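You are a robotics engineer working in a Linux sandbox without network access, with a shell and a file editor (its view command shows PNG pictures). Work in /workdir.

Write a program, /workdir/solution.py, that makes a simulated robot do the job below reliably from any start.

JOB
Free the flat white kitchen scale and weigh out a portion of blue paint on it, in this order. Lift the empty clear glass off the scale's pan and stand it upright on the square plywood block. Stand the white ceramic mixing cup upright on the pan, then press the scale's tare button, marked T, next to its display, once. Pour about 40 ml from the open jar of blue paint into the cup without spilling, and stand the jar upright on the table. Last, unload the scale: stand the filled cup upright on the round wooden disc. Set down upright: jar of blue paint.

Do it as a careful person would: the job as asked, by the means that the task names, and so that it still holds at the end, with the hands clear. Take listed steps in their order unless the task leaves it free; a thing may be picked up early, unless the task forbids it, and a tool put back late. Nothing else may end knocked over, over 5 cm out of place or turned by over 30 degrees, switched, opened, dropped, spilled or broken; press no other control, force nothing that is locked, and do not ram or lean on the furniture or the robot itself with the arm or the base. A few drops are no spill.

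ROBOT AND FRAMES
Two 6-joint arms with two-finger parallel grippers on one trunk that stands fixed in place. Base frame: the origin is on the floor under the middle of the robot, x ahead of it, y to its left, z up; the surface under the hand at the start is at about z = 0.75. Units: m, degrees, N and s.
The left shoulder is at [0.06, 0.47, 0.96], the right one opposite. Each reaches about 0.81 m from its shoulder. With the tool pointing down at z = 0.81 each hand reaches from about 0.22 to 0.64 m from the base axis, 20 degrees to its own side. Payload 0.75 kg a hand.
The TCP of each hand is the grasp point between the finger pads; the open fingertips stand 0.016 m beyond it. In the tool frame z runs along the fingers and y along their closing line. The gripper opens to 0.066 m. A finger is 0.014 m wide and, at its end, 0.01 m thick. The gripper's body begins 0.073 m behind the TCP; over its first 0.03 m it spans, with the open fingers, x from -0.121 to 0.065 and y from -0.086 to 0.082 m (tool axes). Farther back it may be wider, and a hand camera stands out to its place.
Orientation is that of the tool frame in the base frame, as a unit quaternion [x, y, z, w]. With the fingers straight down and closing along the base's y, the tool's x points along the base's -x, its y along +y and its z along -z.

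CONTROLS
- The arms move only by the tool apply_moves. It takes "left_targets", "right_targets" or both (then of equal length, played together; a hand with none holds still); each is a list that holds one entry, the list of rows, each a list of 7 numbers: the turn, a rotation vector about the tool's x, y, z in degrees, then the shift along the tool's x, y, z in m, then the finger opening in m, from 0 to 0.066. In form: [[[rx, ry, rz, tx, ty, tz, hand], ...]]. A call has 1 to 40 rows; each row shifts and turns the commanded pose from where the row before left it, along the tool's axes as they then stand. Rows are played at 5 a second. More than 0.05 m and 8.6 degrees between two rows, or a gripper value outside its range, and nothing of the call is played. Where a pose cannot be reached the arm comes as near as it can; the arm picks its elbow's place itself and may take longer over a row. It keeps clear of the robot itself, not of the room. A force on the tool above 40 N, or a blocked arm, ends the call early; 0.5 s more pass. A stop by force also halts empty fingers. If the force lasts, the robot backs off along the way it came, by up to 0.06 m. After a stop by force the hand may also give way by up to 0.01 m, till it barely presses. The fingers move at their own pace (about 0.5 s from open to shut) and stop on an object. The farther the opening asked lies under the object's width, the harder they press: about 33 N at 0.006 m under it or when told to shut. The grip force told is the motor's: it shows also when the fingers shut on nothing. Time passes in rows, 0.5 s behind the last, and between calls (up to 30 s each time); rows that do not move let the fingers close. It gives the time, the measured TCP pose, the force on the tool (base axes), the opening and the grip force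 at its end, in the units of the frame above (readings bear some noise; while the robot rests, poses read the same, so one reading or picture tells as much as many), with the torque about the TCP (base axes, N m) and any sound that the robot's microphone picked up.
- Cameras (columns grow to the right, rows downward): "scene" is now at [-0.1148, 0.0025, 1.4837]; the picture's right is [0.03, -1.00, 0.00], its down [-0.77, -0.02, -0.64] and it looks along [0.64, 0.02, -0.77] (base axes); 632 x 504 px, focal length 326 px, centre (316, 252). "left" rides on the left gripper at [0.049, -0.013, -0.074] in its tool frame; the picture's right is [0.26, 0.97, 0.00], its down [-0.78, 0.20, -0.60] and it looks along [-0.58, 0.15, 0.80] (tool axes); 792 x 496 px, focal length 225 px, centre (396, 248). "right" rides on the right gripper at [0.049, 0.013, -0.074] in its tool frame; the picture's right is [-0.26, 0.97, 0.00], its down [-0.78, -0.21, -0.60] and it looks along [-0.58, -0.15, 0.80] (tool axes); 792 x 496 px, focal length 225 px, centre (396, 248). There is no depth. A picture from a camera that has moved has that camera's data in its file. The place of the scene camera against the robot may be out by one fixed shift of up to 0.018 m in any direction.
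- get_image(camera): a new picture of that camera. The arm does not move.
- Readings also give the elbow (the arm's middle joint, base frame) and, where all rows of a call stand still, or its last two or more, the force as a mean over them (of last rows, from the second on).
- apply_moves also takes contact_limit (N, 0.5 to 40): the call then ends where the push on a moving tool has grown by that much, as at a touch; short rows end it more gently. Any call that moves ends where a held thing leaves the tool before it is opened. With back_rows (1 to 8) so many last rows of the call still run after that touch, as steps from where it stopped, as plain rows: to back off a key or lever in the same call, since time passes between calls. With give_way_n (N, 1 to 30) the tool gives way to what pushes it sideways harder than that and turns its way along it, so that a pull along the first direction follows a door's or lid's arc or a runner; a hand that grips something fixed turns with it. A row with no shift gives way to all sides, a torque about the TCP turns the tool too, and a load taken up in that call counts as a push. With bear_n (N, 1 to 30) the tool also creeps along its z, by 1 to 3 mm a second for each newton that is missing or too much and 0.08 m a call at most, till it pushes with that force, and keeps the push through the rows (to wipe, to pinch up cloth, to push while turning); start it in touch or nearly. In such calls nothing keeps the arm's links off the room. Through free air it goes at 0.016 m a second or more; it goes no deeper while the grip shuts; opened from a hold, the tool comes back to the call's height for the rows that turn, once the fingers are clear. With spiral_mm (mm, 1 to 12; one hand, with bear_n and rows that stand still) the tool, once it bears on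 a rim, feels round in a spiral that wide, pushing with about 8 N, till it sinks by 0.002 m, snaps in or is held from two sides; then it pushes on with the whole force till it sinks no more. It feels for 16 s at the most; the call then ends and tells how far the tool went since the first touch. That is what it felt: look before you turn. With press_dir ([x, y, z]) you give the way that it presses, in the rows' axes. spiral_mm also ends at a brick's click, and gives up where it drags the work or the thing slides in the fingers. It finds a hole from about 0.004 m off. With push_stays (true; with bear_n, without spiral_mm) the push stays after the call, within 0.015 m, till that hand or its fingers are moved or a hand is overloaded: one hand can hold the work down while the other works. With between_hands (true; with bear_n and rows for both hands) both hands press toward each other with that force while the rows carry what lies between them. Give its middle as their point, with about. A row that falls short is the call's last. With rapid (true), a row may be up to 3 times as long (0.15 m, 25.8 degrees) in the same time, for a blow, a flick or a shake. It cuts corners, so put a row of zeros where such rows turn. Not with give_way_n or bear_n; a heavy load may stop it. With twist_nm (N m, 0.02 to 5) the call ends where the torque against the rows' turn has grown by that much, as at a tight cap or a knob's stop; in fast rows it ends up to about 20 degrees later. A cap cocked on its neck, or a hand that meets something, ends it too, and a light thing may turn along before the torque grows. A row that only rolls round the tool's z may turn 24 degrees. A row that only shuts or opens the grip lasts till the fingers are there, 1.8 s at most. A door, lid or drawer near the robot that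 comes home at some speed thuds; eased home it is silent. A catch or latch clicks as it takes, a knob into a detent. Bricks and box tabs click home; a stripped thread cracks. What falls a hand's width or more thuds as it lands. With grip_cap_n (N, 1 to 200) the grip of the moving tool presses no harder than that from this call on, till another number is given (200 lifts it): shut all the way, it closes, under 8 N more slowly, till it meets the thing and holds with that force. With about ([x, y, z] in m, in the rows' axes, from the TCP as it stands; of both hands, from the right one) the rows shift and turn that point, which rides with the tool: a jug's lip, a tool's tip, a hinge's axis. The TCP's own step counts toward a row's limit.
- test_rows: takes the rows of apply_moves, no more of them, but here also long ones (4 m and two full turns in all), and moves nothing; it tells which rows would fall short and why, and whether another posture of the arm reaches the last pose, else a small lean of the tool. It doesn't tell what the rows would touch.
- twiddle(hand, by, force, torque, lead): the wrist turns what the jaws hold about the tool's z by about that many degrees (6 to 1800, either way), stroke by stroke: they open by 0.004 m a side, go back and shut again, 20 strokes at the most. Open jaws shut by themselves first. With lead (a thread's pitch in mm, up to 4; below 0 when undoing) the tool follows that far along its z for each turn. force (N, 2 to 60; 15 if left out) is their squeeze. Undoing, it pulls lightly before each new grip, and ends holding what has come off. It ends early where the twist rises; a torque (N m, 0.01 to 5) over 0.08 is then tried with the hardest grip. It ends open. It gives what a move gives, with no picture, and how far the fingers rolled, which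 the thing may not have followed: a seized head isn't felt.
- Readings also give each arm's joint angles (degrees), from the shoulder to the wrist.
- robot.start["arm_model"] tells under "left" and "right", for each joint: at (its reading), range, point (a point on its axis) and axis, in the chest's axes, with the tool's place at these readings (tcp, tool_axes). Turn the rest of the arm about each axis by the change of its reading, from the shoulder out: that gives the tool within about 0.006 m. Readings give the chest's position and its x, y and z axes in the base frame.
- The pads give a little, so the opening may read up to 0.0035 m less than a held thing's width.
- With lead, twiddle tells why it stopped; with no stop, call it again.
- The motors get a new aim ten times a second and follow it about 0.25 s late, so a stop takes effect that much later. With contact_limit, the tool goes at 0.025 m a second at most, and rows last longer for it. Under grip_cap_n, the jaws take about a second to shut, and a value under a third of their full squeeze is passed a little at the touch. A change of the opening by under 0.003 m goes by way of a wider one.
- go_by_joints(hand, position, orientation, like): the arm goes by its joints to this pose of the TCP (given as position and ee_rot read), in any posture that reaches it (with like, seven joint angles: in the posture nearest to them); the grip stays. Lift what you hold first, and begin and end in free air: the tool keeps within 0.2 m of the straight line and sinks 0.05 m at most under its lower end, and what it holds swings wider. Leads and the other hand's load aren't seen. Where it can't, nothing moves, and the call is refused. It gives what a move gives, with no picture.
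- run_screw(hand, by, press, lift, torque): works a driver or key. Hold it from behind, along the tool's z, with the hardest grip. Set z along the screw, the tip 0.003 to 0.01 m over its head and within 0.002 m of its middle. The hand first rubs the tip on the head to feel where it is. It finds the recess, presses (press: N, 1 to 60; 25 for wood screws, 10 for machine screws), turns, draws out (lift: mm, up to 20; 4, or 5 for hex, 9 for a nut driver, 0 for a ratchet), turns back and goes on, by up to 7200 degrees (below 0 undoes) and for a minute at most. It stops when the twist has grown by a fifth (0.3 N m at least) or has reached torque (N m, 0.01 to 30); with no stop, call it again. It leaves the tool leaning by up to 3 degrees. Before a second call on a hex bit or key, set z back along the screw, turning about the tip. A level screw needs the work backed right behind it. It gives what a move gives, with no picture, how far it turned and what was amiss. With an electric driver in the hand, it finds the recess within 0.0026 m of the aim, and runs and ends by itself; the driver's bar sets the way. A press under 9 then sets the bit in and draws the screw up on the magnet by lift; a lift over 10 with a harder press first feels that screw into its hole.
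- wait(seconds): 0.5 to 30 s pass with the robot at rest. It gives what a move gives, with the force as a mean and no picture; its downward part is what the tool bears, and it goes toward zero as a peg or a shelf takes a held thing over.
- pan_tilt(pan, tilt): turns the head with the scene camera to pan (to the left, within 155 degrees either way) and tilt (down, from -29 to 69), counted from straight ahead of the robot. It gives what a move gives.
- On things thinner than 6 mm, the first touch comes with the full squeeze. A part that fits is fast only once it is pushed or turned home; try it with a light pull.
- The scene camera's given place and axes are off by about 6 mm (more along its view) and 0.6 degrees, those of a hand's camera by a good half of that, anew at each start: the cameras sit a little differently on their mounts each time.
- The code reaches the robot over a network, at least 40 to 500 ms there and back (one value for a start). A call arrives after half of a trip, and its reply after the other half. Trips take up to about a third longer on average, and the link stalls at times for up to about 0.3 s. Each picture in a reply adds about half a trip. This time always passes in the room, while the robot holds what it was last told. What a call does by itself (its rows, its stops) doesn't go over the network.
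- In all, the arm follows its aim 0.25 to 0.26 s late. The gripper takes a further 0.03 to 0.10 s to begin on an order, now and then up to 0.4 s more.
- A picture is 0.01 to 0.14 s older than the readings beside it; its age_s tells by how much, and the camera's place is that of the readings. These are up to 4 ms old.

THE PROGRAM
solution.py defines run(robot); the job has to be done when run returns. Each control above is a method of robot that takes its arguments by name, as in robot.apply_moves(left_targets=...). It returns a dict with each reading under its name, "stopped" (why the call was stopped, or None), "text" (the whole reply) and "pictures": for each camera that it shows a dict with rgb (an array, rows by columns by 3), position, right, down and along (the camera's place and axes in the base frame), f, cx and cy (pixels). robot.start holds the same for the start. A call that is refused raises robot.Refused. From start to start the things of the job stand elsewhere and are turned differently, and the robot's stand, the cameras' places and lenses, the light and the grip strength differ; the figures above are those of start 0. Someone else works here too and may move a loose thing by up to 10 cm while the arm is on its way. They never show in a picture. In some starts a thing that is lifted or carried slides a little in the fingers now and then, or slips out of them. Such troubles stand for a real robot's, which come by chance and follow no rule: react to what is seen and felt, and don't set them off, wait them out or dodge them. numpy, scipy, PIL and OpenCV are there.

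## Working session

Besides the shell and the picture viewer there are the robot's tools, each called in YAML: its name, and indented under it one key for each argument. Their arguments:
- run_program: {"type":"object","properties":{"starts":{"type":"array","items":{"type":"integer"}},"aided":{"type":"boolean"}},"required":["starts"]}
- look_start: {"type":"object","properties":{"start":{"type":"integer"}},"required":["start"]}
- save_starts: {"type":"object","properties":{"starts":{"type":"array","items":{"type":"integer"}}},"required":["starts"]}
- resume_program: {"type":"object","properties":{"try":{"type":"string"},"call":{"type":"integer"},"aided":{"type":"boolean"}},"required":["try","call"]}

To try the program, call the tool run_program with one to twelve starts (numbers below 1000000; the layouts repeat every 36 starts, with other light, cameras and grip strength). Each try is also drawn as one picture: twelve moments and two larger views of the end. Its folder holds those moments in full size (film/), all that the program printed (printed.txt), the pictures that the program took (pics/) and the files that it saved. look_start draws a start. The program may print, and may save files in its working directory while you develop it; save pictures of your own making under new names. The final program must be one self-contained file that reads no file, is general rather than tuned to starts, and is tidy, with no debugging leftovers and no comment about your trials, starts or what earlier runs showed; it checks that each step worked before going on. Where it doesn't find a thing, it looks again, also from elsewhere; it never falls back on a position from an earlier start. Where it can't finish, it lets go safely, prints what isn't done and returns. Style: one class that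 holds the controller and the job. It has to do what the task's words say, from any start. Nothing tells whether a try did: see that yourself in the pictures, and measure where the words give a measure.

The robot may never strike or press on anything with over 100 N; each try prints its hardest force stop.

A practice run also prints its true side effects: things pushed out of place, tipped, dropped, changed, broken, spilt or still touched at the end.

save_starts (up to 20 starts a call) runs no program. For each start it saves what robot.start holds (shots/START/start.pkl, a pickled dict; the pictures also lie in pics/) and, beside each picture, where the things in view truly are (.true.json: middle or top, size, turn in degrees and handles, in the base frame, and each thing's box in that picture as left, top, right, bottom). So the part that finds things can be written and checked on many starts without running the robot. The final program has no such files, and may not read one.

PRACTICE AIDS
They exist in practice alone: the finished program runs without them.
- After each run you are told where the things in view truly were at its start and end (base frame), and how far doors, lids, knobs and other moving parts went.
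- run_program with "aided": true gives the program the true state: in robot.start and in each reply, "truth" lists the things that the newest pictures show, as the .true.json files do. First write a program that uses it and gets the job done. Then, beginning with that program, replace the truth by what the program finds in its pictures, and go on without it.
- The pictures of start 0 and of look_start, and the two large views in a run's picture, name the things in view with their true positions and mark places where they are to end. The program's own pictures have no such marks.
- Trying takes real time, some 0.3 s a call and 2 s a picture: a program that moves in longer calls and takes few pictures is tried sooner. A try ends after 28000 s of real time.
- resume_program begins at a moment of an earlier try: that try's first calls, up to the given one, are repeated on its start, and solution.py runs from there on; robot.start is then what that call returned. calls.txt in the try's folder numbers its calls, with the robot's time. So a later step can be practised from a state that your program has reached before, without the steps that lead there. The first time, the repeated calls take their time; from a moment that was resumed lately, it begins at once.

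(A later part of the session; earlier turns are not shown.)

```bash
cd /workdir; sed -n 1,420p job.py
```

```text
"""Frees the kitchen scale, tares it with the mixing cup and weighs out blue paint."""
from itertools import product

import cv2
import numpy as np
from scipy.ndimage import gaussian_filter, grey_closing, map_coordinates, maximum_filter
from scipy.spatial.distance import cdist
from scipy.spatial.transform import Rotation

PORTION_ML, PAINT_G_PER_ML = 40.0, 1.3
PORTION_G = PORTION_ML * PAINT_G_PER_ML
TABLE = 0.75
UP = np.array([0.0, 0.0, 1.0])
OPEN = 0.066

# The arms: shoulders, link lengths, the elbow's built-in bend and the joint ranges that are used.
SHOULDER = {"left": np.array([0.06, 0.47, 0.96]), "right": np.array([0.06, -0.47, 0.96])}
UPPER_ARM, FOREARM, HAND, BEND = 0.3059, 0.300, 0.1997, 11.3
JOINT_MIN = np.array([-120.0, -40.0, 24.0, -105.0, 10.0, -160.0])
JOINT_MAX = np.array([120.0, 67.5, 156.0, 105.0, 120.0, 160.0])
DECK_EDGE, DECK_TOP = 0.17, 0.85
PARK = {"left": np.array([0.30, 0.55, 1.02]), "right": np.array([0.30, -0.50, 1.02])}
LEANS = (0, 10, 20, 30, 38, 45)
TILTS = (0, 25, 50, 75)

# Each thing as an upright prism: half sides of its core, rounding radius and height.
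SHAPE = {
    "scale": (0.073, 0.098, 0.012, 0.018),
    "block": (0.050, 0.050, 0.0, 0.018),
    "disc": (0.0, 0.0, 0.050, 0.009),
    "jar": (0.0, 0.0, 0.0275, 0.062),
    "glass": (0.0, 0.0, 0.025, 0.058),
    "cup": (0.0, 0.0, 0.037, 0.053),
}
SUPPORTS = ("scale", "block", "disc")
MOUTH = {"jar": 0.0243, "glass": 0.0239, "cup": 0.0335}
# The scale's parts, from the middle of its foot.
PAN = np.array([0.0, 0.018, 0.018])
BUTTON = np.array([0.055, -0.086, 0.021])
DISPLAY = np.array([0.0, -0.0862, 0.0185])
DISPLAY_HALF = (0.0298, 0.0117)

# How a thing is held: the TCP's height over its foot and distance from its axis, the wall's slope,
# the opening for the approach and the range of openings that mean a hold. The cup is wider than
# the gripper, so its wall is pinched.
GRIP = {
    "glass": dict(height=0.036, aside=0.0, slope=0.0, opening=OPEN, hold=(0.040, 0.054)),
    "jar": dict(height=0.038, aside=0.0, slope=0.0, opening=OPEN, hold=(0.047, 0.058)),
    "cup": dict(height=0.049, aside=0.034, slope=9.0, opening=0.036, hold=(0.001, 0.010)),
}

# The display's glyphs, row by row, as ink from 0 to 9.
GLYPHS = {
    "0": "00234210 03788840 17844882 39700693 49600594 49600594 49600594 39600693 18833881 04878830 00245300",
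    "1": "00245200 03799400 16799400 03159300 00059300 00069300 00069300 00069300 01279511 26788764 14333331",
    "2": "01455220 16999861 29954893 14300793 00003981 00038940 00488400 04972000 39952222 59977884 23333442",
    "3": "00354410 15999961 38844993 13201793 00036961 00179930 00035772 13100694 49722794 27988971 01355410",
    "4": "00003430 00027950 00168950 00466850 03733850 16502850 58414962 68768985 23335972 00003850 00001310",
    "5": "03434331 17876651 18831110 29821100 29966751 27754893 02100595 02000595 37512793 16878850 01444300",
    "6": "00243410 02787861 07852551 29610100 39745520 49965872 49710694 39600595 28831794 03777961 00245410",
    "7": "14444451 38878994 13324882 00004850 00028720 00069500 00398100 00595000 00793000 01782000 00220000",
    "8": "01355420 16988872 29933894 29701793 16855871 05878860 28722684 59500596 49612794 16877861 01344310",
    "9": "01232210 15766750 39832771 59600683 49601794 27855894 03554794 00100682 14523871 04778730 00344200",
    " ": "0000 0000 0000 0000 0000 0000 0000 0000 0000 0000 0000",
    "g": "000000000 000000000 002321220 047766871 189526981 398103981 497002881 397103981 288326971 047656971 013213871",
}


def turn(axis, degrees):
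    """Rotation matrix about the x (0), y (1) or z (2) axis."""
    c, s = np.cos(np.radians(degrees)), np.sin(np.radians(degrees))
    i, j = (axis + 1) % 3, (axis + 2) % 3
    matrix = np.eye(3)
    matrix[i, i], matrix[i, j], matrix[j, i], matrix[j, j] = c, -s, s, c
    return matrix


def from_vector(degrees):
    return Rotation.from_rotvec(degrees, degrees=True).as_matrix()


def to_vector(matrix):
    return Rotation.from_matrix(matrix).as_rotvec(degrees=True)


def attitude(heading, lean, slope=0.0):
    """Tool axes pointing down, leant forward along the heading and sloped to its left."""
    return turn(2, heading) @ turn(0, slope) @ turn(1, -lean) @ np.diag([-1.0, 1.0, -1.0])


def ring(count):
    angles = np.arange(count) * 2 * np.pi / count
    return np.stack([np.cos(angles), np.sin(angles), np.zeros(count)], axis=1)


def rectangle(half_x, half_y, count):
    """Points along a rectangle's sides, and the outward direction at each."""
    outward = np.repeat(ring(4), count, axis=0)
    along = np.tile(np.linspace(-0.8, 0.8, count), 4)[:, None] * np.cross(UP, outward)
    return (outward + along) * [half_x, half_y, 0.0], outward


def grid(xs, ys, step, z=TABLE):
    return np.stack(np.meshgrid(np.arange(*xs, step), np.arange(*ys, step), [z]), -1).reshape(-1, 3)


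def project(camera, points):
    local = (points - camera["position"]) @ camera["axes"]
    return local[..., :2] / np.maximum(local[..., 2:], 1e-3) * camera["f"] + camera["centre"]


def sample(image, pixels, order=1, outside=0.0):
    return map_coordinates(image, [pixels[..., 1] - 0.5, pixels[..., 0] - 0.5], order=order, cval=outside)


class PaintWeigher:
    """Controller and job.

    A Kalman filter holds the places of the things together with the errors of the cameras and of
    the joint readings; outlines matched in each picture update it. Poses are pairs of a position
    and a rotation matrix, and are true poses unless they are called readings or commands.
    """

    def __init__(self, robot):
        self.robot = robot
        self.reply = robot.start
        self.command = {hand: self.reading(hand) for hand in SHOULDER}
        self.lag = {hand: np.array([[0.15, 0.4, 0.5, 0.1, 0.0, 0.2], [-0.15, -1.6, -0.2, -0.3, -0.4, -0.2]])
                    for hand in SHOULDER}
        self.opening = dict.fromkeys(SHOULDER, OPEN)
        self.parked = dict.fromkeys(SHOULDER, False)
        self.mount = {hand: np.zeros(3) for hand in SHOULDER}
        self.lens = {}
        self.oriented = set()
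        self.floor = {}
        self.overview = None
        self.pressed = False
        self.poured = 0
        self.held = None
        self.spread = {name: [0.03, 0.03, 10.0] for name in SHAPE}
        self.spread["scene"] = [0.010] * 3 + [0.6] * 3
        for hand in SHOULDER:
            self.spread[hand + " joints"] = [1.2, 0.8, 0.8, 3.0, 3.0, 4.0]
            self.spread[hand + " camera"] = [0.0005] * 3 + [0.3] * 3
            self.spread[hand + " play"] = [0.0015] * 3 + [0.5] * 3
        ends = np.cumsum([len(spread) for spread in self.spread.values()])
        self.at = {key: slice(end - len(self.spread[key]), end) for key, end in zip(self.spread, ends)}
        self.state = np.zeros(ends[-1])
        self.covariance = np.diag(np.concatenate(list(self.spread.values())) ** 2)

    # ---- Kinematics ----

    @staticmethod
    def joints(hand, pose):
        """Joint angles for a pose, elbow up; a pose too far away gives the stretched arm."""
        wrist = pose[0] - HAND * pose[1][:, 2] - SHOULDER[hand]
        span = min(np.linalg.norm(wrist), UPPER_ARM + FOREARM - 1e-6)
        waist = np.degrees(np.arctan2(wrist[1], wrist[0]))
        slant = np.degrees(np.arctan2(np.hypot(*wrist[:2]), wrist[2]))
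        upper = slant - np.degrees(np.arccos((UPPER_ARM**2 + span**2 - FOREARM**2) / (2 * UPPER_ARM * span)))
        fore = slant + np.degrees(np.arccos((FOREARM**2 + span**2 - UPPER_ARM**2) / (2 * FOREARM * span)))
        m = (turn(2, waist) @ turn(1, fore)).T @ pose[1]
        twist = np.arctan2(m[1, 2], m[0, 2]), np.arccos(np.clip(m[2, 2], -1, 1)), np.arctan2(m[2, 1], -m[2, 0])
        return np.array([waist, upper - BEND, fore - upper + BEND, *np.degrees(twist)])

    @staticmethod
    def forward(hand, q):
        upper, fore = turn(2, q[0]) @ turn(1, q[1] + BEND), turn(2, q[0]) @ turn(1, q[1] + q[2])
        tool = fore @ turn(2, q[3]) @ turn(1, q[4]) @ turn(2, q[5])
        return SHOULDER[hand] + UPPER_ARM * upper[:, 2] + FOREARM * fore[:, 2] + HAND * tool[:, 2], tool

    def reading(self, hand):
        return np.array(self.reply[hand + "_position"]), Rotation.from_quat(self.reply[hand + "_ee_rot"]).as_matrix()

    def corrected(self, hand, pose, state, sign=1):
        """The true pose for a reading, or with sign -1 the reading for a true pose."""
        q, play = self.joints(hand, pose), sign * state[self.at[hand + " play"]]
        position, axes = self.forward(hand, q + sign * state[self.at[hand + " joints"]])
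        return pose[0] + position - self.forward(hand, q)[0] + play[:3], from_vector(play[3:]) @ axes

    def pose(self, hand):
        return self.corrected(hand, self.reading(hand), self.state)

    def leeway(self, hand, pose):
        """Degrees left to the nearest end of a joint's range; negative where the pose can't be taken."""
        q = self.joints(hand, pose) - self.state[self.at[hand + " joints"]]
        return min((q - JOINT_MIN).min(), (JOINT_MAX - q).min())

    @staticmethod
    def bearing(hand, point):
        return np.degrees(np.arctan2(point[1] - SHOULDER[hand][1], point[0] - SHOULDER[hand][0]))

    def between(self, hand, start, end, fractions):
        """Poses on an arc round the shoulder, which keeps what is held upright, or else by the joints."""
        if not self.held and np.linalg.norm(end[0] - start[0]) > 0.15:
            first, last = self.joints(hand, start), self.joints(hand, end)
            return [self.forward(hand, first + t * (last - first)) for t in fractions]
        swing = self.bearing(hand, end[0]) - self.bearing(hand, start[0])
        first, last = start[0] - SHOULDER[hand], turn(2, -swing) @ (end[0] - SHOULDER[hand])
        twist = to_vector(turn(2, -swing) @ end[1] @ start[1].T)
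        return [(SHOULDER[hand] + turn(2, t * swing) @ (first + t * (last - first)),
                 turn(2, t * swing) @ from_vector(t * twist) @ start[1]) for t in fractions]

    # ---- The map ----

    def place(self, name, local=(0.0, 0.0, 0.0)):
        """Base coordinates of points given from the middle of a thing's foot."""
        x, y, yaw = self.state[self.at[name]]
        return np.asarray(local) @ turn(2, yaw).T + [x, y, self.floor[name]]

    def seat(self, support):
        """Where a thing is to stand on a support."""
        return self.place(support, PAN if support == "scale" else SHAPE[support][3] * UP)

    def margin(self, name, points):
        """Level distance of points from a thing's side, negative within it."""
        local = (points - self.place(name)) @ turn(2, self.state[self.at[name]][2])
        beyond = np.abs(local[..., :2]) - SHAPE[name][:2]
        return np.linalg.norm(np.maximum(beyond, 0), axis=-1) + np.minimum(beyond.max(axis=-1), 0) - SHAPE[name][2]

    def ground(self, points):
        """Height of the surface that a vessel would stand on at each point."""
        height = np.full(points.shape[:-1], TABLE)
        for name in SUPPORTS:
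            if name in self.floor:
                height[self.margin(name, points) < 0] = TABLE + SHAPE[name][3]
        return height

    def loosen(self, key, kept=0.0):
        """Lets the filter forget a part of its state, all but the share that is kept."""
        part = self.at[key]
        self.state[part] *= kept
        self.covariance[part] *= kept
        self.covariance[:, part] *= kept
        self.covariance[part, part] += (1 - kept**2) * np.diag(np.square(self.spread[key]))

    def enter(self, name, spot):
        """Puts a thing on the map anew at x, y and yaw."""
        self.loosen(name)
        self.state[self.at[name]] = spot
        self.floor[name] = TABLE if name in SUPPORTS else float(self.ground(np.array([spot]))[0])

    def clearance(self, points, ignore=()):
        """Least distance of points from the deck and from the things on the map."""
        gaps = [(points[..., 0] - DECK_EDGE, points[..., 2] - DECK_TOP)]
        gaps += [(self.margin(name, points), points[..., 2] - floor - SHAPE[name][3])
                 for name, floor in self.floor.items() if name not in ignore]
        return min((np.hypot(np.maximum(a, 0), np.maximum(b, 0)) + np.minimum(np.maximum(a, b), 0)).min()
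                   for a, b in gaps)

    @staticmethod
    def gripper(pose, opening):
        """Points on the gripper's body and fingers."""
        body = np.stack(np.meshgrid(np.linspace(-0.121, 0.065, 10), np.linspace(-0.086, 0.086, 9), [-0.073, -0.103]), -1)
        fingers = [(0.0, side * (opening / 2 + out), z) for side in (-1, 1)
                   for out, z in ((0.006, 0.016), (0.016, -0.005), (0.026, -0.025), (0.04, -0.045))]
        return np.vstack([body.reshape(-1, 3), fingers]) @ pose[1].T + pose[0]

    def load(self, pose):
        """Points round the foot and the rim of the held thing, with the tool at this pose."""
        _, _, radius, height = SHAPE[self.held["name"]]
        local = np.vstack([radius * ring(12), radius * ring(12) + height * UP])
        return (local @ self.held["axes"].T + self.held["foot"]) @ pose[1].T + pose[0]

    # ---- Seeing ----

    def view(self, name):
        """A new picture, with the channels in which outlines are sought."""
        picture = self.robot.get_image(camera=name)["pictures"][name]
        return self.prepare(name, picture)

    def prepare(self, name, picture):
        rgb = gaussian_filter(picture["rgb"].astype(np.float32), (0.6, 0.6, 0))
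        log = np.log(rgb + 8)
        view = dict(name=name, rgb=rgb, f=picture["f"], centre=np.array([picture["cx"], picture["cy"]]),
                    position=np.array(picture["position"]),
                    axes=np.array([picture["right"], picture["down"], picture["along"]]).T,
                    red=log[..., 0], blue=log[..., 2], wood=log[..., 2] - log[..., 0], line=log[..., 1])
        bright = rgb.max(axis=2)
        size = 5 if name == "scene" else 11
        dark = cv2.morphologyEx((bright < 0.4 * np.percentile(bright, 85)).astype(np.uint8), cv2.MORPH_OPEN,
                                np.ones((size, size), np.uint8))
        labels = cv2.connectedComponents(dark)[1]
        outer = np.concatenate([labels[0], labels[-1], labels[:, 0], labels[:, -1]])
        hidden = np.isin(labels, outer[outer > 0]).astype(np.uint8)
        hidden[[0, -1]] = hidden[:, [0, -1]] = 1
        if name in SHOULDER:
            view["reading"] = self.reading(name)
        if self.held and self.held["name"] != "glass":
            outline = project(self.camera(view, self.state), self.load(self.pose(self.held["hand"])))
            cv2.fillConvexPoly(hidden, cv2.convexHull(np.clip(outline, -5000, 5000).astype(np.int32)), 1)
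        view["hidden"] = cv2.dilate(hidden, np.ones((size, size), np.uint8))
        slope = cv2.morphologyEx(view["line"], cv2.MORPH_GRADIENT, np.ones((3, 3)))
        view["rough"] = np.uint8(slope > 0.15) & (1 - view["hidden"])
        table = project(self.camera(view, self.state), grid((0.2, 0.7), (-0.3, 0.45), 0.01))
        table = table[sample(view["hidden"], table, 0, 1) == 0].astype(int)
        white = np.percentile(rgb[table[:, 1], table[:, 0]], 75, axis=0) if len(table) else 255
        view["tint"] = np.moveaxis(rgb / white, 2, 0)
        return view

    def camera(self, view, state):
        """The camera of a picture, corrected by the errors in the state."""
        name, position, axes = view["name"], view["position"], view["axes"]
        if name == "scene":
            error = state[self.at["scene"]]
            return dict(view, position=position + error[:3], axes=from_vector(error[3:]) @ axes)
        error = state[self.at[name + " camera"]]
        read, true = view["reading"], self.corrected(name, view["reading"], state)
        return dict(view, position=true[0] + true[1] @ (read[1].T @ (position - read[0]) + self.mount[name] + error[:3]),
                    axes=true[1] @ from_vector(error[3:]) @ read[1].T @ axes)

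    @staticmethod
    def outlines(name):
        """A thing's outlines: points, outward directions, side height, channel and clear contrast."""
        half_x, half_y, radius, height = SHAPE[name]
        if name == "scale":
            sides, outward = rectangle(*DISPLAY_HALF, 8)
            return [(sides + DISPLAY, outward, 0.0, "red", 0.10),
                    (0.008 * ring(12) + BUTTON, ring(12), 0.003, "red", 0.25)]
        if name == "block":
            sides, outward = rectangle(half_x, half_y, 8)
            return [(sides + height * UP, outward, height, "wood", 0.12)]
        if name == "disc":
            return [(radius * ring(32) + height * UP, ring(32), height, "wood", 0.10)]
        channel, contrast = {"jar": ("red", 0.20), "glass": ("line", 0.10), "cup": ("blue", 0.06)}[name]
        return [(MOUTH[name] * ring(32) + height * UP, ring(32), 0.0, channel, contrast)]

    @staticmethod
    def lay_out(camera, outline, feet, yaw):
        """An outline's silhouette for each foot: its points, their pixels and the outward normals there."""
        points, outward = outline[0] @ turn(2, yaw).T + feet[..., None, :], outline[1] @ turn(2, yaw).T
        points[..., 2] -= outline[2] * (((camera["position"] - points) * outward).sum(axis=-1) > 0)
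        pixels = project(camera, points)
        tangent = project(camera, points + 1e-3 * np.cross(UP, outward)) - pixels
        normals = tangent[..., ::-1] * [-1, 1] / (np.linalg.norm(tangent, axis=-1, keepdims=True) + 1e-9)
        return points, pixels, normals

    @staticmethod
    def response(view, channel, pixels, normals, width=1.0):
        """How much darker the inside of an edge is than its outside, or a line than both its sides."""
        image = view[channel]
        if channel == "line":
            sides = [sample(image, pixels + side * (width + 1.5) * normals) for side in (-1, 1)]
            return np.minimum(*sides) - sample(image, pixels)
        return sample(image, pixels + width * normals) - sample(image, pixels - width * normals)

    def match(self, camera, name, feet, yaw):
        """For each foot, how well the thing's outlines fit the picture there, up to 1."""
        scores = []
        for outline in self.outlines(name):
            _, pixels, normals = self.lay_out(camera, outline, feet, yaw)
            shown = sample(camera["hidden"], pixels, 0, 1) == 0
            strength = np.clip(self.response(camera, outline[3], pixels, normals, 1.3) / outline[4], -0.5, 1.2)
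            scores.append((strength * shown).sum(axis=-1) / np.maximum(shown.sum(axis=-1), 0.7 * shown.shape[-1]))
        return np.mean(scores, axis=0) / 1.2

    @staticmethod
    def likely(camera, name, feet):
        """Which feet show the thing's colours; for the scale they stand for its button's foot."""
        red, green, blue = camera["tint"]
        wood, paint, dark = red > 1.07 * blue, blue > 2.1 * green, blue < 0.3
        grey = (blue < 0.9) & (red > 0.6 * blue) & ~wood & ~dark

        def share(mask, radius, height=SHAPE[name][3]):
            pixels = project(camera, feet[:, None] + radius * np.vstack([0.8 * ring(8), 0.35 * ring(4)]) + height * UP)
            shown = sample(camera["hidden"], pixels, 0, 1) == 0
            return (sample(mask.astype(np.uint8), pixels, 0) * shown).sum(axis=1) / np.maximum(shown.sum(axis=1), 2)

        if name == "scale":
            return (share(red < 0.7, 0.006, BUTTON[2]) > 0.4) & (share(red > 0.7, 0.045) > 0.55)
        if name in SUPPORTS:
            return share(wood, 0.055) > 0.5
        if name == "glass":
            return share(red < 0.5, MOUTH[name]) < 0.3
        painted, plain = share(paint, MOUTH[name]), share(grey, MOUTH[name])
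        if name == "jar":
            return (painted > 0.15) & (plain > 0.05)
        return (plain > 0.3) & (painted + plain > 0.55)

    def grain(self, camera, point):
        """The spacing of trial places that suits a camera's distance from a point."""
        return max(1.2 * (point - camera["position"]) @ camera["axes"][:, 2] / camera["f"], 0.001)

    def calm(self, camera, name, feet, yaw):
        """For each foot, how free of edges the picture is round the thing, and within it if it is the cup."""
        spread = (0.009, 0.014) if name == "scale" else (-0.022, -0.011, 0.02, 0.03) if name == "cup" else (0.02, 0.03)
        points = np.vstack([outline[0] + d * outline[1] for outline in self.outlines(name) for d in spread])
        return 1 - sample(camera["rough"], project(camera, points @ turn(2, yaw).T + feet[:, None]), 0).mean(axis=1)

    def best(self, camera, name, feet, yaws, pivot, wary=False):
        """The best fit of a thing with a pivot point over one of these feet: score, and x, y and yaw."""
        fits = [(0.0, None)]
        for yaw in yaws if len(feet) else []:
            turned = feet - turn(2, yaw) @ (pivot * [1, 1, 0])
            scores = self.match(camera, name, turned, yaw)
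            if wary:
                scores *= np.minimum(self.calm(camera, name, turned, yaw) / 0.85, 1.05) ** 2
                scores *= np.interp(feet[:, 0], (0.5, 0.7), (1.0, 0.75))
            fits.append((scores.max(), np.r_[turned[scores.argmax(), :2], yaw]))
        return max(fits, key=lambda fit: fit[0])

    def track(self, camera, name, gate):
        """The best fit of a thing near its place on the map."""
        pivot = DISPLAY if name == "scale" else np.zeros(3)
        middle, yaw = self.place(name, pivot * [1, 1, 0]), self.state[self.at[name]][2]
        feet = middle + grid((-gate, gate), (-gate, gate), self.grain(camera, middle + SHAPE[name][3] * UP), 0.0)
        if name in ("block", "disc"):
            feet = feet[self.likely(camera, name, feet)]
        return self.best(camera, name, feet, yaw + np.arange(-2, 3) * gate * 90 if SHAPE[name][0] else [0.0], pivot)

    def search(self, camera, name, seen, anywhere):
        """The best fit of a thing round its last place, else anywhere in reach, apart from those seen."""
        areas = [((0.16, 0.80), (-0.42, 0.60))]
        if name in self.floor or (name == "glass" and "scale" in self.floor):
            x, y, _ = self.place(name) if name in self.floor else self.seat("scale")
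            areas = [((x - size, x + size), (y - size, y + size)) for size in (0.04, 0.14)] + areas * anywhere
        for xs, ys in areas:
            middle = np.array([np.mean(xs), np.mean(ys), TABLE])
            feet = grid(xs, ys, max(0.7 * self.grain(camera, middle), np.ptp(ys) / 450))
            if name not in SUPPORTS:
```

```bash
cd /workdir; sed -n 420,760p job.py
```

```text
            if name not in SUPPORTS:
                feet[:, 2] = self.ground(feet)
            feet = feet[sample(camera["hidden"], project(camera, feet + SHAPE[name][3] * UP), 0, 1) == 0]
            for other in seen:
                if (other in SUPPORTS) == (name in SUPPORTS):
                    feet = feet[self.margin(other, feet) > 0.015]
            yaws = {"scale": range(-180, 180, 3), "block": range(0, 90, 4)}.get(name, [0])
            fit = self.best(camera, name, feet[self.likely(camera, name, feet)], yaws, BUTTON * (name == "scale"), True)
            if fit[0] > (0.4 if name == "glass" and np.ptp(xs) < 0.1 else 0.55):
                return fit[1]
        return None

    def measure(self, camera, name, spot, reach):
        """Edge points of a thing within some pixels of its outlines at x, y and yaw."""
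        foot, offsets, found = np.array([*spot[:2], self.floor[name]]), np.arange(-reach, reach + 0.1, 0.2), []
        for outline in self.outlines(name):
            points, pixels, normals = self.lay_out(camera, outline, foot, spot[2])
            line = pixels[:, None] + offsets[:, None] * normals[:, None]
            strength = self.response(camera, outline[3], line, normals[:, None])
            peak = strength.argmax(axis=1)
            pixels = line[np.arange(len(line)), peak]
            good = (strength.max(axis=1) > 0.4 * outline[4]) & (peak > 0) & (peak < len(offsets) - 1)
            good &= sample(camera["hidden"], pixels, 0, 1) == 0
            roughness = 0.002 if name == "cup" else 0.0007
            noise = np.hypot(0.8, roughness * camera["f"] / np.linalg.norm(points - camera["position"], axis=1))
            found.append(np.c_[(points - foot) @ turn(2, spot[2]), pixels, normals / noise[:, None]][good])
        return np.vstack(found)

    def fuse(self, view, spots, state):
        """State and covariance after a picture. A thing that disagrees with the rest counts as moved."""
        keys = ["scene"] if view["name"] == "scene" else [view["name"] + s for s in (" joints", " camera", " play")]
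        active = np.r_[tuple(self.at[key] for key in keys + list(spots))]
        nudge = 1e-3 * np.concatenate(list(self.spread.values()))
        moved, state = dict.fromkeys(spots, 0.006), state.copy()
        for step, reach in enumerate((4.0, 4.0, 3.0, 2.0, 2.0, 2.0)):
            if step != 1:
                camera = self.camera(view, state)
                edges = {name: self.measure(camera, name, spot if step == 0 else state[self.at[name]], reach)
                         for name, spot in spots.items()}

            def misfit(x):
                camera, parts = self.camera(view, x), []
                for name, edge in edges.items():
                    spot = x[self.at[name]]
                    points = edge[:, :3] @ turn(2, spot[2]).T + [*spot[:2], self.floor[name]]
                    parts.append(((project(camera, points) - edge[:, 3:5]) * edge[:, 5:]).sum(axis=1))
                return np.concatenate(parts)

            residual = misfit(state)
            jacobian = np.zeros((len(residual), len(state)))
            for i in active:
                jacobian[:, i] = (misfit(state + nudge * (np.arange(len(state)) == i)) - residual) / nudge[i]
            drift = np.zeros(len(state))
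            for name in spots:
                drift[self.at[name]] = (moved[name] * np.array([1, 1, 500])) ** 2
            prior = np.linalg.inv(self.covariance + np.diag(drift))
            weights = np.ones(len(residual))
            for _ in range(4):
                covariance = np.linalg.inv(prior + (jacobian.T * weights) @ jacobian)
                change = covariance @ (prior @ (self.state - state) - (jacobian.T * weights) @ residual)
                weights = 1 / (1 + (2 * (residual + jacobian @ change)) ** 2)
            state += change
            shift = drift * (prior @ (state - self.state))
            moved = {name: np.hypot(0.0005, np.linalg.norm(shift[self.at[name]] / [1, 1, 500])) for name in spots}
        return state, covariance

    def look(self, eye, wanted=(), anywhere=False):
        """Updates the map from a new picture, searching for wanted things that are not in their places."""
        view, state, covariance = self.view(eye), self.state, self.covariance
        for gate in (0.018,) if eye in self.oriented else (0.045, 0.018):
            camera = self.camera(view, state)
            fits = {name: self.track(camera, name, gate) for name in self.floor if name != "glass" or gate < 0.03}
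            spots = {name: spot for name, (score, spot) in fits.items() if score > 0.5}
            if spots:
                state, covariance = self.fuse(view, spots, state)
        self.state, self.covariance = state, covariance
        camera, found = self.camera(view, state), {}
        for name in SHAPE:
            lost = name in wanted and name not in spots
            spot = self.search(camera, name, [*spots, *found], anywhere) if lost else None
            if spot is not None:
                self.enter(name, spot)
                found[name] = spot
        if found:
            self.state, self.covariance = self.fuse(view, found, self.state)
        view["seen"] = {*spots, *found}
        if len(view["seen"]) > 1:
            self.oriented.add(eye)
        if eye == "scene":
            self.overview = view
        return view

    def read_display(self, view):
        """The grams that the scale shows in a picture, or None where it can't be read."""
        if "scale" not in view["seen"]:
            return None
        face = grid((-0.029, 0.0292), (-0.00725, 0.012), 0.0005, 0.0).reshape(39, 117, 3)[::-1]
        shade = sample(view["rgb"][..., 1], project(self.camera(view, self.state), self.place("scale", DISPLAY + face)))
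        ink = grey_closing(shade, (13, 13)) - shade
        ink /= gaussian_filter(maximum_filter(ink, (39, 17)) + 10, 4)
        glyphs = {sign: np.array([list(row) for row in rows.split()], np.float32) for sign, rows in GLYPHS.items()}
        scores = []
        for grams in range(200):
            text = np.hstack([glyphs[sign] for sign in f"{grams} g"])
            text = cv2.resize(np.pad(text, ((0, 0), ((37 - text.shape[1]) // 2,) * 2)), None, fx=3, fy=3)
            scores.append(cv2.matchTemplate(ink, text, cv2.TM_CCOEFF_NORMED).max())
        return int(np.argmax(scores)) if max(scores) > 0.75 else None

    def fit_mount(self, hand, view):
        """Finds the hand camera's true place on the gripper from the outlines of the open fingertips."""
        position, axes = view["reading"]
        camera = dict(view, position=axes.T @ (view["position"] - position), axes=axes.T @ view["axes"])
        corners = np.array([[0.011, 0.0087, 0.002], [0.009, 0.0, 0.016], [-0.0014, 0.0, 0.016], [-0.0034, 0.0, 0.002]])
        corners[:, 1] += self.reply[hand + "_width"] / 2
        along = np.repeat(np.diff(corners, axis=0), 6, axis=0)
        points = np.repeat(corners[:3], 6, axis=0) + np.tile(np.linspace(0.2, 0.8, 6), 3)[:, None] * along
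        points, along = np.vstack([points, points * [1, -1, 1]]), np.vstack([along, along * [-1, 1, -1]])
        camera["bright"] = view["rgb"].max(axis=2)
        shifts = 0.001 * np.array(list(product(range(-10, 11), repeat=3)))
        shift = np.zeros(3)
        for width, scale in ((2.0, 1.0), (1.0, 0.12)):
            trials = shift + scale * shifts
            pixels = project(camera, points - trials[:, None])
            tangent = project(camera, points - shift + 1e-3 * along) - project(camera, points - shift)
            normals = tangent[:, ::-1] * [-1, 1] / np.linalg.norm(tangent, axis=1, keepdims=True)
            shift = trials[self.response(camera, "bright", pixels, normals, width).sum(axis=1).argmax()]
        self.mount[hand] = shift
        self.lens[hand] = dict(position=camera["position"] + shift, axes=camera["axes"], f=view["f"], centre=view["centre"])

    # ---- Moving ----

    def play(self, hand, commands):
        """Sends commanded poses as rows; a call that ends early or falls short is a trouble."""
        rows = np.array([[*to_vector(a[1].T @ b[1]), *(a[1].T @ (b[0] - a[0])), self.opening[hand]]
                         for a, b in zip([self.command[hand], *commands], commands)])
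        way = np.linalg.norm(rows[:, :3], axis=1).sum() / 60 + np.linalg.norm(rows[:, 3:6], axis=1).sum() / 0.3
        self.loosen(hand + " play", np.exp(-way))
        self.command[hand], self.parked[hand] = commands[-1], False
        for first in range(0, len(rows), 40):
            self.reply = self.robot.apply_moves(**{hand + "_targets": [rows[first:first + 40].tolist()]})
            if self.reply["stopped"] or "out of reach" in self.reply["text"]:
                self.command[hand] = self.reading(hand)
                raise RuntimeError(f"the {hand} hand was stopped ({self.reply['stopped'] or 'out of reach'})")
        if self.held and not self.holds():
            raise RuntimeError(f"the {self.held['name']} has left the fingers")

    def move(self, hand, pose, pace=0.5, arch=0.0):
        """Goes to a pose, easing in and out. Each joint's command leads by the lag last seen in that direction."""
        start, goal, lag = self.reading(hand), self.corrected(hand, pose, self.state, -1), self.lag[hand]

        def path(fractions):
            return [(position + arch * np.sin(np.pi * t) * UP, axes)
                    for (position, axes), t in zip(self.between(hand, start, goal, fractions), fractions)]

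        def led(lead, way):
            return lead + 0.9 * ((way > 0.02) * np.maximum(lag[0] - lead, 0) + (way < -0.02) * np.minimum(lag[1] - lead, 0))

        probe = path(np.linspace(0, 1, 9))
        ways = np.diff([self.joints(hand, step) for step in probe], axis=0)
        lead = self.joints(hand, self.command[hand]) - self.joints(hand, start)
        first = led(np.clip(lead, lag[1] - 0.7, lag[0] + 0.7), ways[0])
        last = led(first, ways[-1])
        need = max(max(np.linalg.norm(b[0] - a[0]) / 0.028, np.linalg.norm(to_vector(a[1].T @ b[1])) / 5.0)
                   for a, b in zip(probe, probe[1:]))
        times = np.linspace(0, 1, int(np.ceil(8 * need / pace)) + 2)[1:]
        fractions = times**2 * (3 - 2 * times)
        self.play(hand, [self.forward(hand, self.joints(hand, step) + first + t * (last - first))
                         for step, t in zip(path(fractions), fractions)])
        lead = self.joints(hand, self.command[hand]) - self.joints(hand, self.reading(hand))
        lag += 0.5 * (lead - lag) * [ways[-1] > 0.1, ways[-1] < -0.1]

    def settle(self, hand, pose, tolerance):
        """Moves till the hand is within a level and an upright tolerance of a pose."""
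        for _ in range(5):
            self.move(hand, pose, 0.4)
            miss = self.pose(hand)[0] - pose[0]
            if np.hypot(*miss[:2]) < tolerance[0] and abs(miss[2]) < tolerance[1]:
                return
        if np.linalg.norm(miss) > 0.008:
            raise RuntimeError(f"the {hand} hand does not get to its place")

    def set_fingers(self, hand, opening):
        if opening != self.opening[hand]:
            self.opening[hand] = opening
            self.play(hand, [self.command[hand]] * 2)

    def holds(self):
        low, high = GRIP[self.held["name"]]["hold"]
        return low < self.reply[self.held["hand"] + "_width"] < high

    def body(self, hand, pose):
        """Points on a gripper and on what it holds."""
        points = self.gripper(pose, self.opening[hand])
        return np.vstack([points, self.load(pose)]) if self.held and self.held["hand"] == hand else points

    def travel(self, hand, goal, alone=True):
        """Goes from one free pose to another, over whatever stands between them."""
        if alone:
            self.park("left" if hand == "right" else "right")
        fractions = np.linspace(0.1, 0.9, 13)
        way = np.array([self.body(hand, pose) for pose in self.between(hand, self.pose(hand), goal, fractions)])
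        for arch in np.arange(0, 0.07, 0.015):
            if self.clearance(way + arch * np.sin(np.pi * fractions)[:, None, None] * UP) > 0.035:
                break
        self.move(hand, goal, 0.6 if self.held and self.held["hand"] == hand else 1.0, arch)

    def park(self, hand):
        """Takes a hand out of the way and out of the head camera's view, or with a load back to where it took it."""
        if not self.parked[hand]:
            empty = PARK[hand], attitude(self.bearing(hand, PARK[hand]), 0)
            self.travel(hand, self.held["hover"] if self.held and self.held["hand"] == hand else empty, alone=False)
            self.parked[hand] = True

    def lookout(self, hand, axes, point, distance):
        """The pose with these axes that has a point in the clear part of the hand camera's picture."""
        return point - axes @ (self.lens[hand]["position"] * [1, 0, 1] + distance * np.array([-0.05, 0, 1])), axes

    @staticmethod
    def backed(pose, distance):
        """A pose drawn back, half along the fingers and half straight up."""
        way = UP - pose[1][:, 2]
        return pose[0] + distance * way / np.linalg.norm(way), pose[1]

    def feel_down(self, hand, pose, push, depth):
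        """Lowers the hand onto a pose in small steps, till it stalls and presses with about this force."""
        self.settle(hand, (pose[0] + 0.036 * UP, pose[1]), (0.003, 0.008))
        self.move(hand, (pose[0] + 0.019 * UP, pose[1]))
        free, stalled = [], 0
        for _ in range(20):
            before, force = self.pose(hand)[0], self.reply[hand + "_ft_force"][2]
            if not stalled:
                free.append(max(force, 3.0))
            elif force - max(free[-2:]) > push + 3 * (stalled == 1) or stalled > 7:
                return
            if before[2] < pose[0][2] - depth:
                break
            astray = (pose[0] - before) * [1, 1, 0]
            drop = 0.005 if before[2] > pose[0][2] + 0.010 else 0.003
            step = 0.5 * astray * (np.linalg.norm(astray) > 0.0015 and not stalled) - drop * UP
            self.play(hand, [(self.command[hand][0] + step, self.command[hand][1])] * 3)
            stalled = stalled + 1 if before[2] - self.pose(hand)[0][2] < 0.5 * drop else 0
        raise RuntimeError("nothing was felt where it should be")

    # ---- Planning ----

    @staticmethod
    def grasp(name, foot, heading, lean, side):
        """The pose in which a hand holds a thing that stands at this foot."""
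        grip = GRIP[name]
        position = foot + grip["height"] * UP + side * grip["aside"] * turn(2, heading)[:, 1]
        return position, attitude(heading, lean, -side * grip["slope"])

    def hover(self, hand, name, foot, axes):
        """Where a hand stands to look at a thing before it takes it, or at its place before it sets it down."""
        return self.lookout(hand, axes, foot + 0.035 * UP, 0.20)

    def strain(self, hand, poses, gap=1.0):
        """A cost that grows as poses near the ends of the joints' ranges and as a gap to other things closes."""
        leeway = min(self.leeway(hand, pose) for pose in poses)
        return 4 / leeway + 0.01 / (gap - 0.003) if leeway > 1 and gap > 0.004 else np.inf

    def stances(self, name, foot):
        """For each grip (hand, lean and side), the cost and heading of its best way to a thing at this foot."""
        stances = {}
        for grip in product(SHOULDER, LEANS, (1, -1) if GRIP[name]["aside"] else (1,)):
            hand, lean, side = grip
            options = [(np.inf, None)]
            for offset in range(-60, 61, 12) if np.linalg.norm((foot - SHOULDER[hand])[:2]) < 0.78 else []:
                heading = self.bearing(hand, foot) + offset
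                pose = self.grasp(name, foot, heading, lean, side)
                poses = [pose, self.backed(pose, 0.055), self.hover(hand, name, foot, pose[1])]
                if self.strain(hand, poses) < np.inf:
                    gap = self.clearance(self.gripper(pose, GRIP[name]["opening"]), ignore=[name])
                    wanted = 30 if (name, hand) == ("jar", "left") else 0
                    options.append((self.strain(hand, poses, gap) + 0.006 * (lean + abs(offset - wanted)), heading))
            stances[grip] = min(options, key=lambda option: option[0])
        return stances

    def vacant(self, name, spots):
        """The spots that lie on bare table, well clear of the other things."""
        radius, camera = SHAPE[name][2], self.camera(self.overview, self.state)
        patch = project(camera, spots[:, None] + (radius + 0.02) * np.vstack([ring(16), 0.6 * ring(8)]))
        bare = sample(camera["tint"][0], patch).min(axis=1) > 0.5
        gaps = np.min([self.margin(other, spots) for other in self.floor if other != name], axis=0)
        return spots[bare & (gaps > radius + 0.03)]

    def plan(self, name, goal, wanted=None):
        """The next carry toward a goal: grip, heading to take the thing, and place and heading to set it down.

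        Where no one grip serves both ends, the thing is set down on the table in between.
        """
        here = {self.held["grip"]: (0.0, None)} if self.held else self.stances(name, self.place(name))
        there = wanted or self.stances(name, goal)

        def carry(start, end):
            return min(((start[grip][0] + end.get(grip, (np.inf,))[0], grip) for grip in start))

        cost, grip = carry(here, there)
        if cost < np.inf:
            return grip, here[grip][1], goal, there[grip][1]
        relays = [(np.inf, None)]
        for spot in self.vacant(name, grid((0.27, 0.48), (-0.16, 0.13), 0.04)):
            via = self.stances(name, spot)
            cost, grip = carry(here, via)
            relays.append((cost + carry(via, there)[0], (grip, here[grip][1], spot, via[grip][1])))
        cost, relay = min(relays, key=lambda option: option[0])
        if cost == np.inf:
            raise RuntimeError(f"no hand can carry the {name} where it is to go")
        return relay

    def pouring(self, heading, lean, tilt):
        """The pose that holds the jar's lip over the cup at a tilt, with its wall clear of the cup's rim."""
        radius, height, angle = MOUTH["jar"], SHAPE["jar"][3], np.radians(max(tilt, 1))
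        lip = self.place("cup", SHAPE["cup"][3] * UP) + 0.002 * turn(2, heading)[:, 0]
        lip[2] += 0.014 + max(0.0, min(height * np.cos(angle), (SHAPE["cup"][2] + 0.002) / np.tan(angle)))
        lip_from_tcp = turn(2, heading) @ turn(1, tilt) @ [radius, 0, height - GRIP["jar"]["height"]]
        return lip - lip_from_tcp, attitude(heading, lean - tilt)

    def pouring_stances(self):
        """For each grip of the left hand, the cost and heading of its best way to pour into the cup."""
        return {("left", lean, 1): min(
            (self.strain("left", [self.pouring(heading, lean, tilt) for tilt in TILTS])
             + 0.004 * abs(heading) + 0.012 * (45 - lean), heading) for heading in range(-20, 31, 10))
            for lean in LEANS[2:]}

    def display_posts(self, avoided):
        """Poses from which the right hand sees the display, clear of some points, the best first."""
        corners, posts = self.place("scale", DISPLAY + rectangle(*DISPLAY_HALF, 2)[0]), []
        lens = self.lens["right"]
        for heading, lean, azimuth, slant, distance in product(
                range(-15, 91, 15), (0, 12, 24, 36), (-130, -110, -90, -70), (25, 35, 45), (0.20, 0.24, 0.29)):
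            axes = attitude(heading, lean)
            eye = corners.mean(axis=0) + distance * turn(2, azimuth) @ turn(1, slant) @ UP
            pose = eye - axes @ lens["position"], axes
            pixels = project(lens, (corners - pose[0]) @ axes)
            if (np.abs(pixels - [396, 98]) < [300, 68]).all() and pose[0][2] > 0.875 and self.leeway("right", pose) > 5:
                points = self.gripper(pose, OPEN)
                if cdist(points, avoided).min() > 0.04 and self.clearance(points) > 0.035:
                    posts.append((distance / np.sqrt(np.cos(np.radians(slant))) - 1e-4 * self.leeway("right", pose), pose))
        return [pose for _, pose in sorted(posts, key=lambda post: post[0])]
```

```bash
cd /workdir; sed -n 760,1046p job.py
```

```text
    # ---- Skills ----

    def visit(self, hand, point, wanted=()):
        """Looks at a point on the table with a hand's camera; returns the names of the things seen."""
        poses = [self.lookout(hand, attitude(self.bearing(hand, point) * share, lean), point, 0.30)
                 for share in (0.5, 1.0) for lean in (0, 15, 30, 45)]
        self.travel(hand, next((pose for pose in poses if self.leeway(hand, pose) > 8), poses[-1]))
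        return self.look(hand, wanted, anywhere=True)["seen"]

    def find(self, *names):
        """Makes sure where things are: with the head, then with the hands from several places."""
        for hand in SHOULDER:
            self.park(hand)
        missing = set(names) - self.look("scene", names, anywhere=True)["seen"]
        if missing and self.held:
            self.set_aside()
            return self.find(*names)
        points = [self.place(name) for name in missing if name in self.floor]
        points += [self.seat("scale")] if "scale" in self.floor else []
        for point in points + [np.array([x, y, TABLE]) for y in (0.33, -0.12) for x in (0.24, 0.37, 0.50, 0.62)]:
            if missing:
                missing -= self.visit("left" if point[1] > 0 else "right", point, missing)
        if missing:
            raise RuntimeError(f"can't find the {' or the '.join(sorted(missing))}")

    def confirm(self, hand, name, exactly=True):
        """Looks for a thing with a hand's camera, then from elsewhere. True if it is seen to have stayed put.

        The head's view is not exact enough to grasp or press by, but will do for setting down.
        """
        before = self.place(name)
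        for eye in (hand, "scene"):
            if name in self.look(eye, [name])["seen"]:
                return np.linalg.norm(self.place(name) - before) < 0.02 and (eye == hand or not exactly)
        self.rise(hand)
        self.find(name)
        return False

    def rise(self, hand):
        """Draws a hand back till it is above all things."""
        pose = self.pose(hand)
        if pose[0][2] < 0.89:
            self.move(hand, self.backed(pose, 0.92 - pose[0][2]))

    def pick(self, name, grip, heading):
        """Takes a thing up, unless it turns out to have been moved."""
        hand, lean, side = grip

        def target():
            return self.grasp(name, self.place(name), heading, lean, side)

        self.opening[hand] = GRIP[name]["opening"]
        self.travel(hand, self.hover(hand, name, self.place(name), target()[1]))
        if not self.confirm(hand, name):
            return
        self.settle(hand, self.backed(target(), 0.055), (0.005, 0.007))
        if not self.confirm(hand, name):
            return self.rise(hand)
        foot, pose = self.place(name), target()
        self.settle(hand, self.backed(pose, 0.044), (0.002, 0.006))
        self.move(hand, self.backed(pose, 0.02))
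        self.settle(hand, pose, (0.003, 0.003))
        self.set_fingers(hand, 0.0)
        self.held = dict(name=name, hand=hand, grip=grip, foot=(foot - pose[0]) @ pose[1], axes=pose[1].T,
                         origin=foot, hover=self.hover(hand, name, foot, pose[1]))
        del self.floor[name]
        if not self.holds():
            raise RuntimeError(f"the fingers missed the {name}")
        self.move(hand, (pose[0] + 0.045 * UP, pose[1]), 0.3)
        self.move(hand, self.held["hover"], 0.4)

    def put(self, foot, heading, support=None):
        """Sets the held thing down on a support or a spot of the table, unless the support has been moved."""
        name, (hand, lean, side) = self.held["name"], self.held["grip"]
        self.travel(hand, self.hover(hand, name, foot, self.grasp(name, foot, heading, lean, side)[1]))
        if support:
            if not self.confirm(hand, support, exactly=False):
                return
            foot = self.seat(support)
        pose = self.grasp(name, foot, heading, lean, side)
        self.feel_down(hand, pose, 2.0, 0.008)
        pose = self.pose(hand)
        self.release()
        self.move(hand, self.backed(pose, 0.045), 0.3)
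        self.move(hand, self.hover(hand, name, foot, pose[1]))
        self.confirm(hand, name)

    def release(self):
        """Opens the fingers and notes the held thing under them."""
        held, self.held = self.held, None
        position, axes = self.pose(held["hand"])
        self.enter(held["name"], [*(position + axes @ held["foot"])[:2], 0.0])
        self.set_fingers(held["hand"], GRIP[held["name"]]["opening"])

    def stands_on(self, name, support):
        room = {"scale": 0.03, "block": 0.022, "disc": 0.018}[support]
        return name in self.floor and np.linalg.norm(self.place(name) - self.seat(support)) < room

    def carry(self, name, goal, support=None, wanted=None):
        """Takes the next step toward a goal; True once the thing is held as wanted."""
        grip, take, spot, drop = self.plan(name, goal, wanted)
        if not self.held:
            self.pick(name, grip, take)
        elif spot is not goal or not wanted:
            self.put(spot, drop, support if spot is goal else None)
        else:
            return True
        return False

    def set_aside(self):
        """Stands the held thing on the table, where it came from if that is free."""
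        name, grip, origin = self.held["name"], self.held["grip"], self.held["origin"]
        spots = self.vacant(name, grid((0.25, 0.58), (-0.25, 0.42), 0.03))
        spots = sorted(spots, key=lambda spot: np.linalg.norm(spot - origin))
        if min(self.margin(other, origin) for other in self.floor) > SHAPE[name][2] + 0.03:
            spots.insert(0, origin)
        for spot in spots:
            cost, heading = self.stances(name, spot)[grip]
            if cost < 2.5:
                return self.put(spot, heading)
        raise RuntimeError(f"there is no free place for the {name}")

    def weight(self, hand, least=0, most=199):
        """Reads the display till it shows something credible."""
        for _ in range(3):
            grams = self.read_display(self.look(hand))
            if grams is not None and least <= grams <= most:
                return grams
        raise RuntimeError("the scale's display can't be read")

    def recover(self):
        """After a trouble: lets go of what is no longer held, gets clear and looks at the table anew."""
        if self.held and not self.holds():
            self.release()
        for hand in SHOULDER:
            self.rise(hand)
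        self.find(*self.floor)

    # ---- The job ----

    def survey(self):
        """Calibrates the cameras and finds the things."""
        if not self.lens:
            for hand in SHOULDER:
                self.fit_mount(hand, self.view(hand))
        self.reply = self.robot.pan_tilt(pan=8, tilt=52)
        self.oriented.add("scene")
        self.find(*SHAPE)
        self.visit("right", (self.place("jar") + self.place("scale", DISPLAY)) / 2)
        self.visit("left", self.place("scale"))

    def transfer(self, name, support):
        for _ in range(10):
            if self.stands_on(name, support):
                return
            self.carry(name, self.seat(support), support)
        raise RuntimeError(f"the {name} does not get onto the {support}")

    def tare(self):
        """Presses the button with the shut fingertips, and again only if the scale hasn't taken it."""
        self.transfer("cup", "scale")
        hand, options = "left", []
        button = self.place("scale", BUTTON)
        for lean, offset in product(range(0, 41, 8), range(-45, 46, 15)):
            axes = attitude(self.bearing(hand, button) + offset, lean)
            poses = [(button + 0.016 * UP, axes), self.lookout(hand, axes, self.place("scale", DISPLAY), 0.18)]
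            gap = self.clearance(self.gripper(poses[0], 0.0), ignore=["scale"])
            options.append((self.strain(hand, poses, gap) + 0.01 * lean + 0.004 * abs(offset), poses[1]))
        cost, post = min(options, key=lambda option: option[0])
        if cost == np.inf:
            raise RuntimeError("the tare button is out of reach")
        self.opening[hand] = OPEN
        self.travel(hand, post)
        if not self.confirm(hand, "scale"):
            raise RuntimeError("the scale has been moved")
        if not self.pressed or self.weight(hand) > 1:
            tips = np.array([[0.009, 0.0, 0.016], [-0.0014, 0.0, 0.016]]) @ post[1].T
            tip = tips[tips[:, 2].argmin()] * 0.8 + tips.mean(axis=0) * 0.2
            self.settle(hand, (button - tip + 0.05 * UP, post[1]), (0.005, 0.007))
            if not self.confirm(hand, "scale"):
                raise RuntimeError("the scale has been moved")
            self.set_fingers(hand, 0.0)
            self.pressed = True
            pose = self.place("scale", BUTTON) - tip, post[1]
            self.feel_down(hand, pose, 4.5, 0.010)
            self.move(hand, (pose[0] + 0.04 * UP, pose[1]))
            self.opening[hand] = OPEN
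            self.move(hand, post)
            if self.weight(hand) > 1:
                raise RuntimeError("the scale does not show zero")

    def pour(self):
        """Tips the jar a little at a time while the right hand's camera reads the display."""
        if self.poured >= PORTION_G - 5:
            return
        if not self.stands_on("cup", "scale"):
            if self.held and self.held["name"] == "jar":
                self.set_aside()
            self.transfer("cup", "scale")
        stances = self.pouring_stances()
        if not any(self.carry("jar", self.place("cup"), wanted=stances) for _ in range(8)):
            raise RuntimeError("the jar does not get into the left hand")
        (hand, lean, _), heading = self.held["grip"], stances[self.held["grip"]][1]
        self.travel(hand, self.hover(hand, "jar", self.place("cup", 0.04 * UP), attitude(heading, lean)))
        if not self.confirm(hand, "cup", exactly=False):
            raise RuntimeError("the cup has been moved")
        upright = self.pouring(heading, lean, 0)
        self.move(hand, (upright[0] + 0.015 * UP, upright[1]))
        sweep = np.vstack([self.body(hand, self.pouring(heading, lean, tilt)) for tilt in TILTS])
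        self.opening["right"] = OPEN
        for post in self.display_posts(sweep)[:40:8]:
            self.travel("right", post, alone=False)
            if self.read_display(self.look("right")) is not None:
                break
        self.poured, tilt = self.weight("right", self.poured - 3, self.poured + 25), 0.0
        try:
            while self.poured < PORTION_G - 3.5:
                missing = PORTION_G - self.poured
                tilt += 20.0 if tilt < 30 else np.clip(missing / 8, 0.8, 3.0)
                if tilt > 95:
                    raise RuntimeError("the jar is empty")
                self.move(hand, self.pouring(heading, lean, tilt), 0.6)
                if tilt > 30:
                    self.poured = self.weight("right", self.poured - 1, self.poured + 25)
        finally:
            for back in np.linspace(tilt, 0, 4)[1:]:
                position, axes = self.pouring(heading, lean, back)
                self.move(hand, (position + 0.015 * UP, axes), 0.8)
        self.poured = self.weight("right", self.poured - 1, self.poured + 25)
        if self.poured < PORTION_G - 5:
            raise RuntimeError("the portion is short")

    def stand_jar(self):
        if self.held:
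            self.park("right")
            self.look("scene")
            self.set_aside()
        self.find("jar")

    def check(self):
        """With the hands clear, makes sure that the vessels stand where they are to end."""
        self.find("glass", "cup", "jar", "block", "disc")
        self.transfer("glass", "block")
        self.transfer("cup", "disc")
        for hand in SHOULDER:
            self.park(hand)

    def attempt(self, words, step):
        for again in range(4):
            try:
                if again:
                    self.recover()
                step()
                return True
            except (RuntimeError, self.robot.Refused) as trouble:
                print(f"Trouble ({words}): {trouble}")
        return False

    def give_up(self):
        """Leaves nothing in the hands and takes them clear."""
        self.recover()
        if self.held:
            self.set_aside()
        for hand in SHOULDER:
            self.park(hand)

    def run(self):
        steps = [("find the things", self.survey),
                 ("stand the glass on the block", lambda: self.transfer("glass", "block")),
                 ("stand the cup on the pan", lambda: self.transfer("cup", "scale")),
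                 ("tare the scale", self.tare),
                 ("pour the paint", self.pour),
                 ("stand the jar on the table", self.stand_jar),
                 ("stand the cup on the disc", lambda: self.transfer("cup", "disc")),
                 ("check the result", self.check)]
        while steps and self.attempt(*steps[0]):
            steps.pop(0)
        if steps:
            self.attempt("let go", self.give_up)
            print("Not done: " + "; ".join(words for words, _ in steps))
        else:
            print(f"Done, with {self.poured} g of paint in the cup.")


def run(robot):
    PaintWeigher(robot).run()
```

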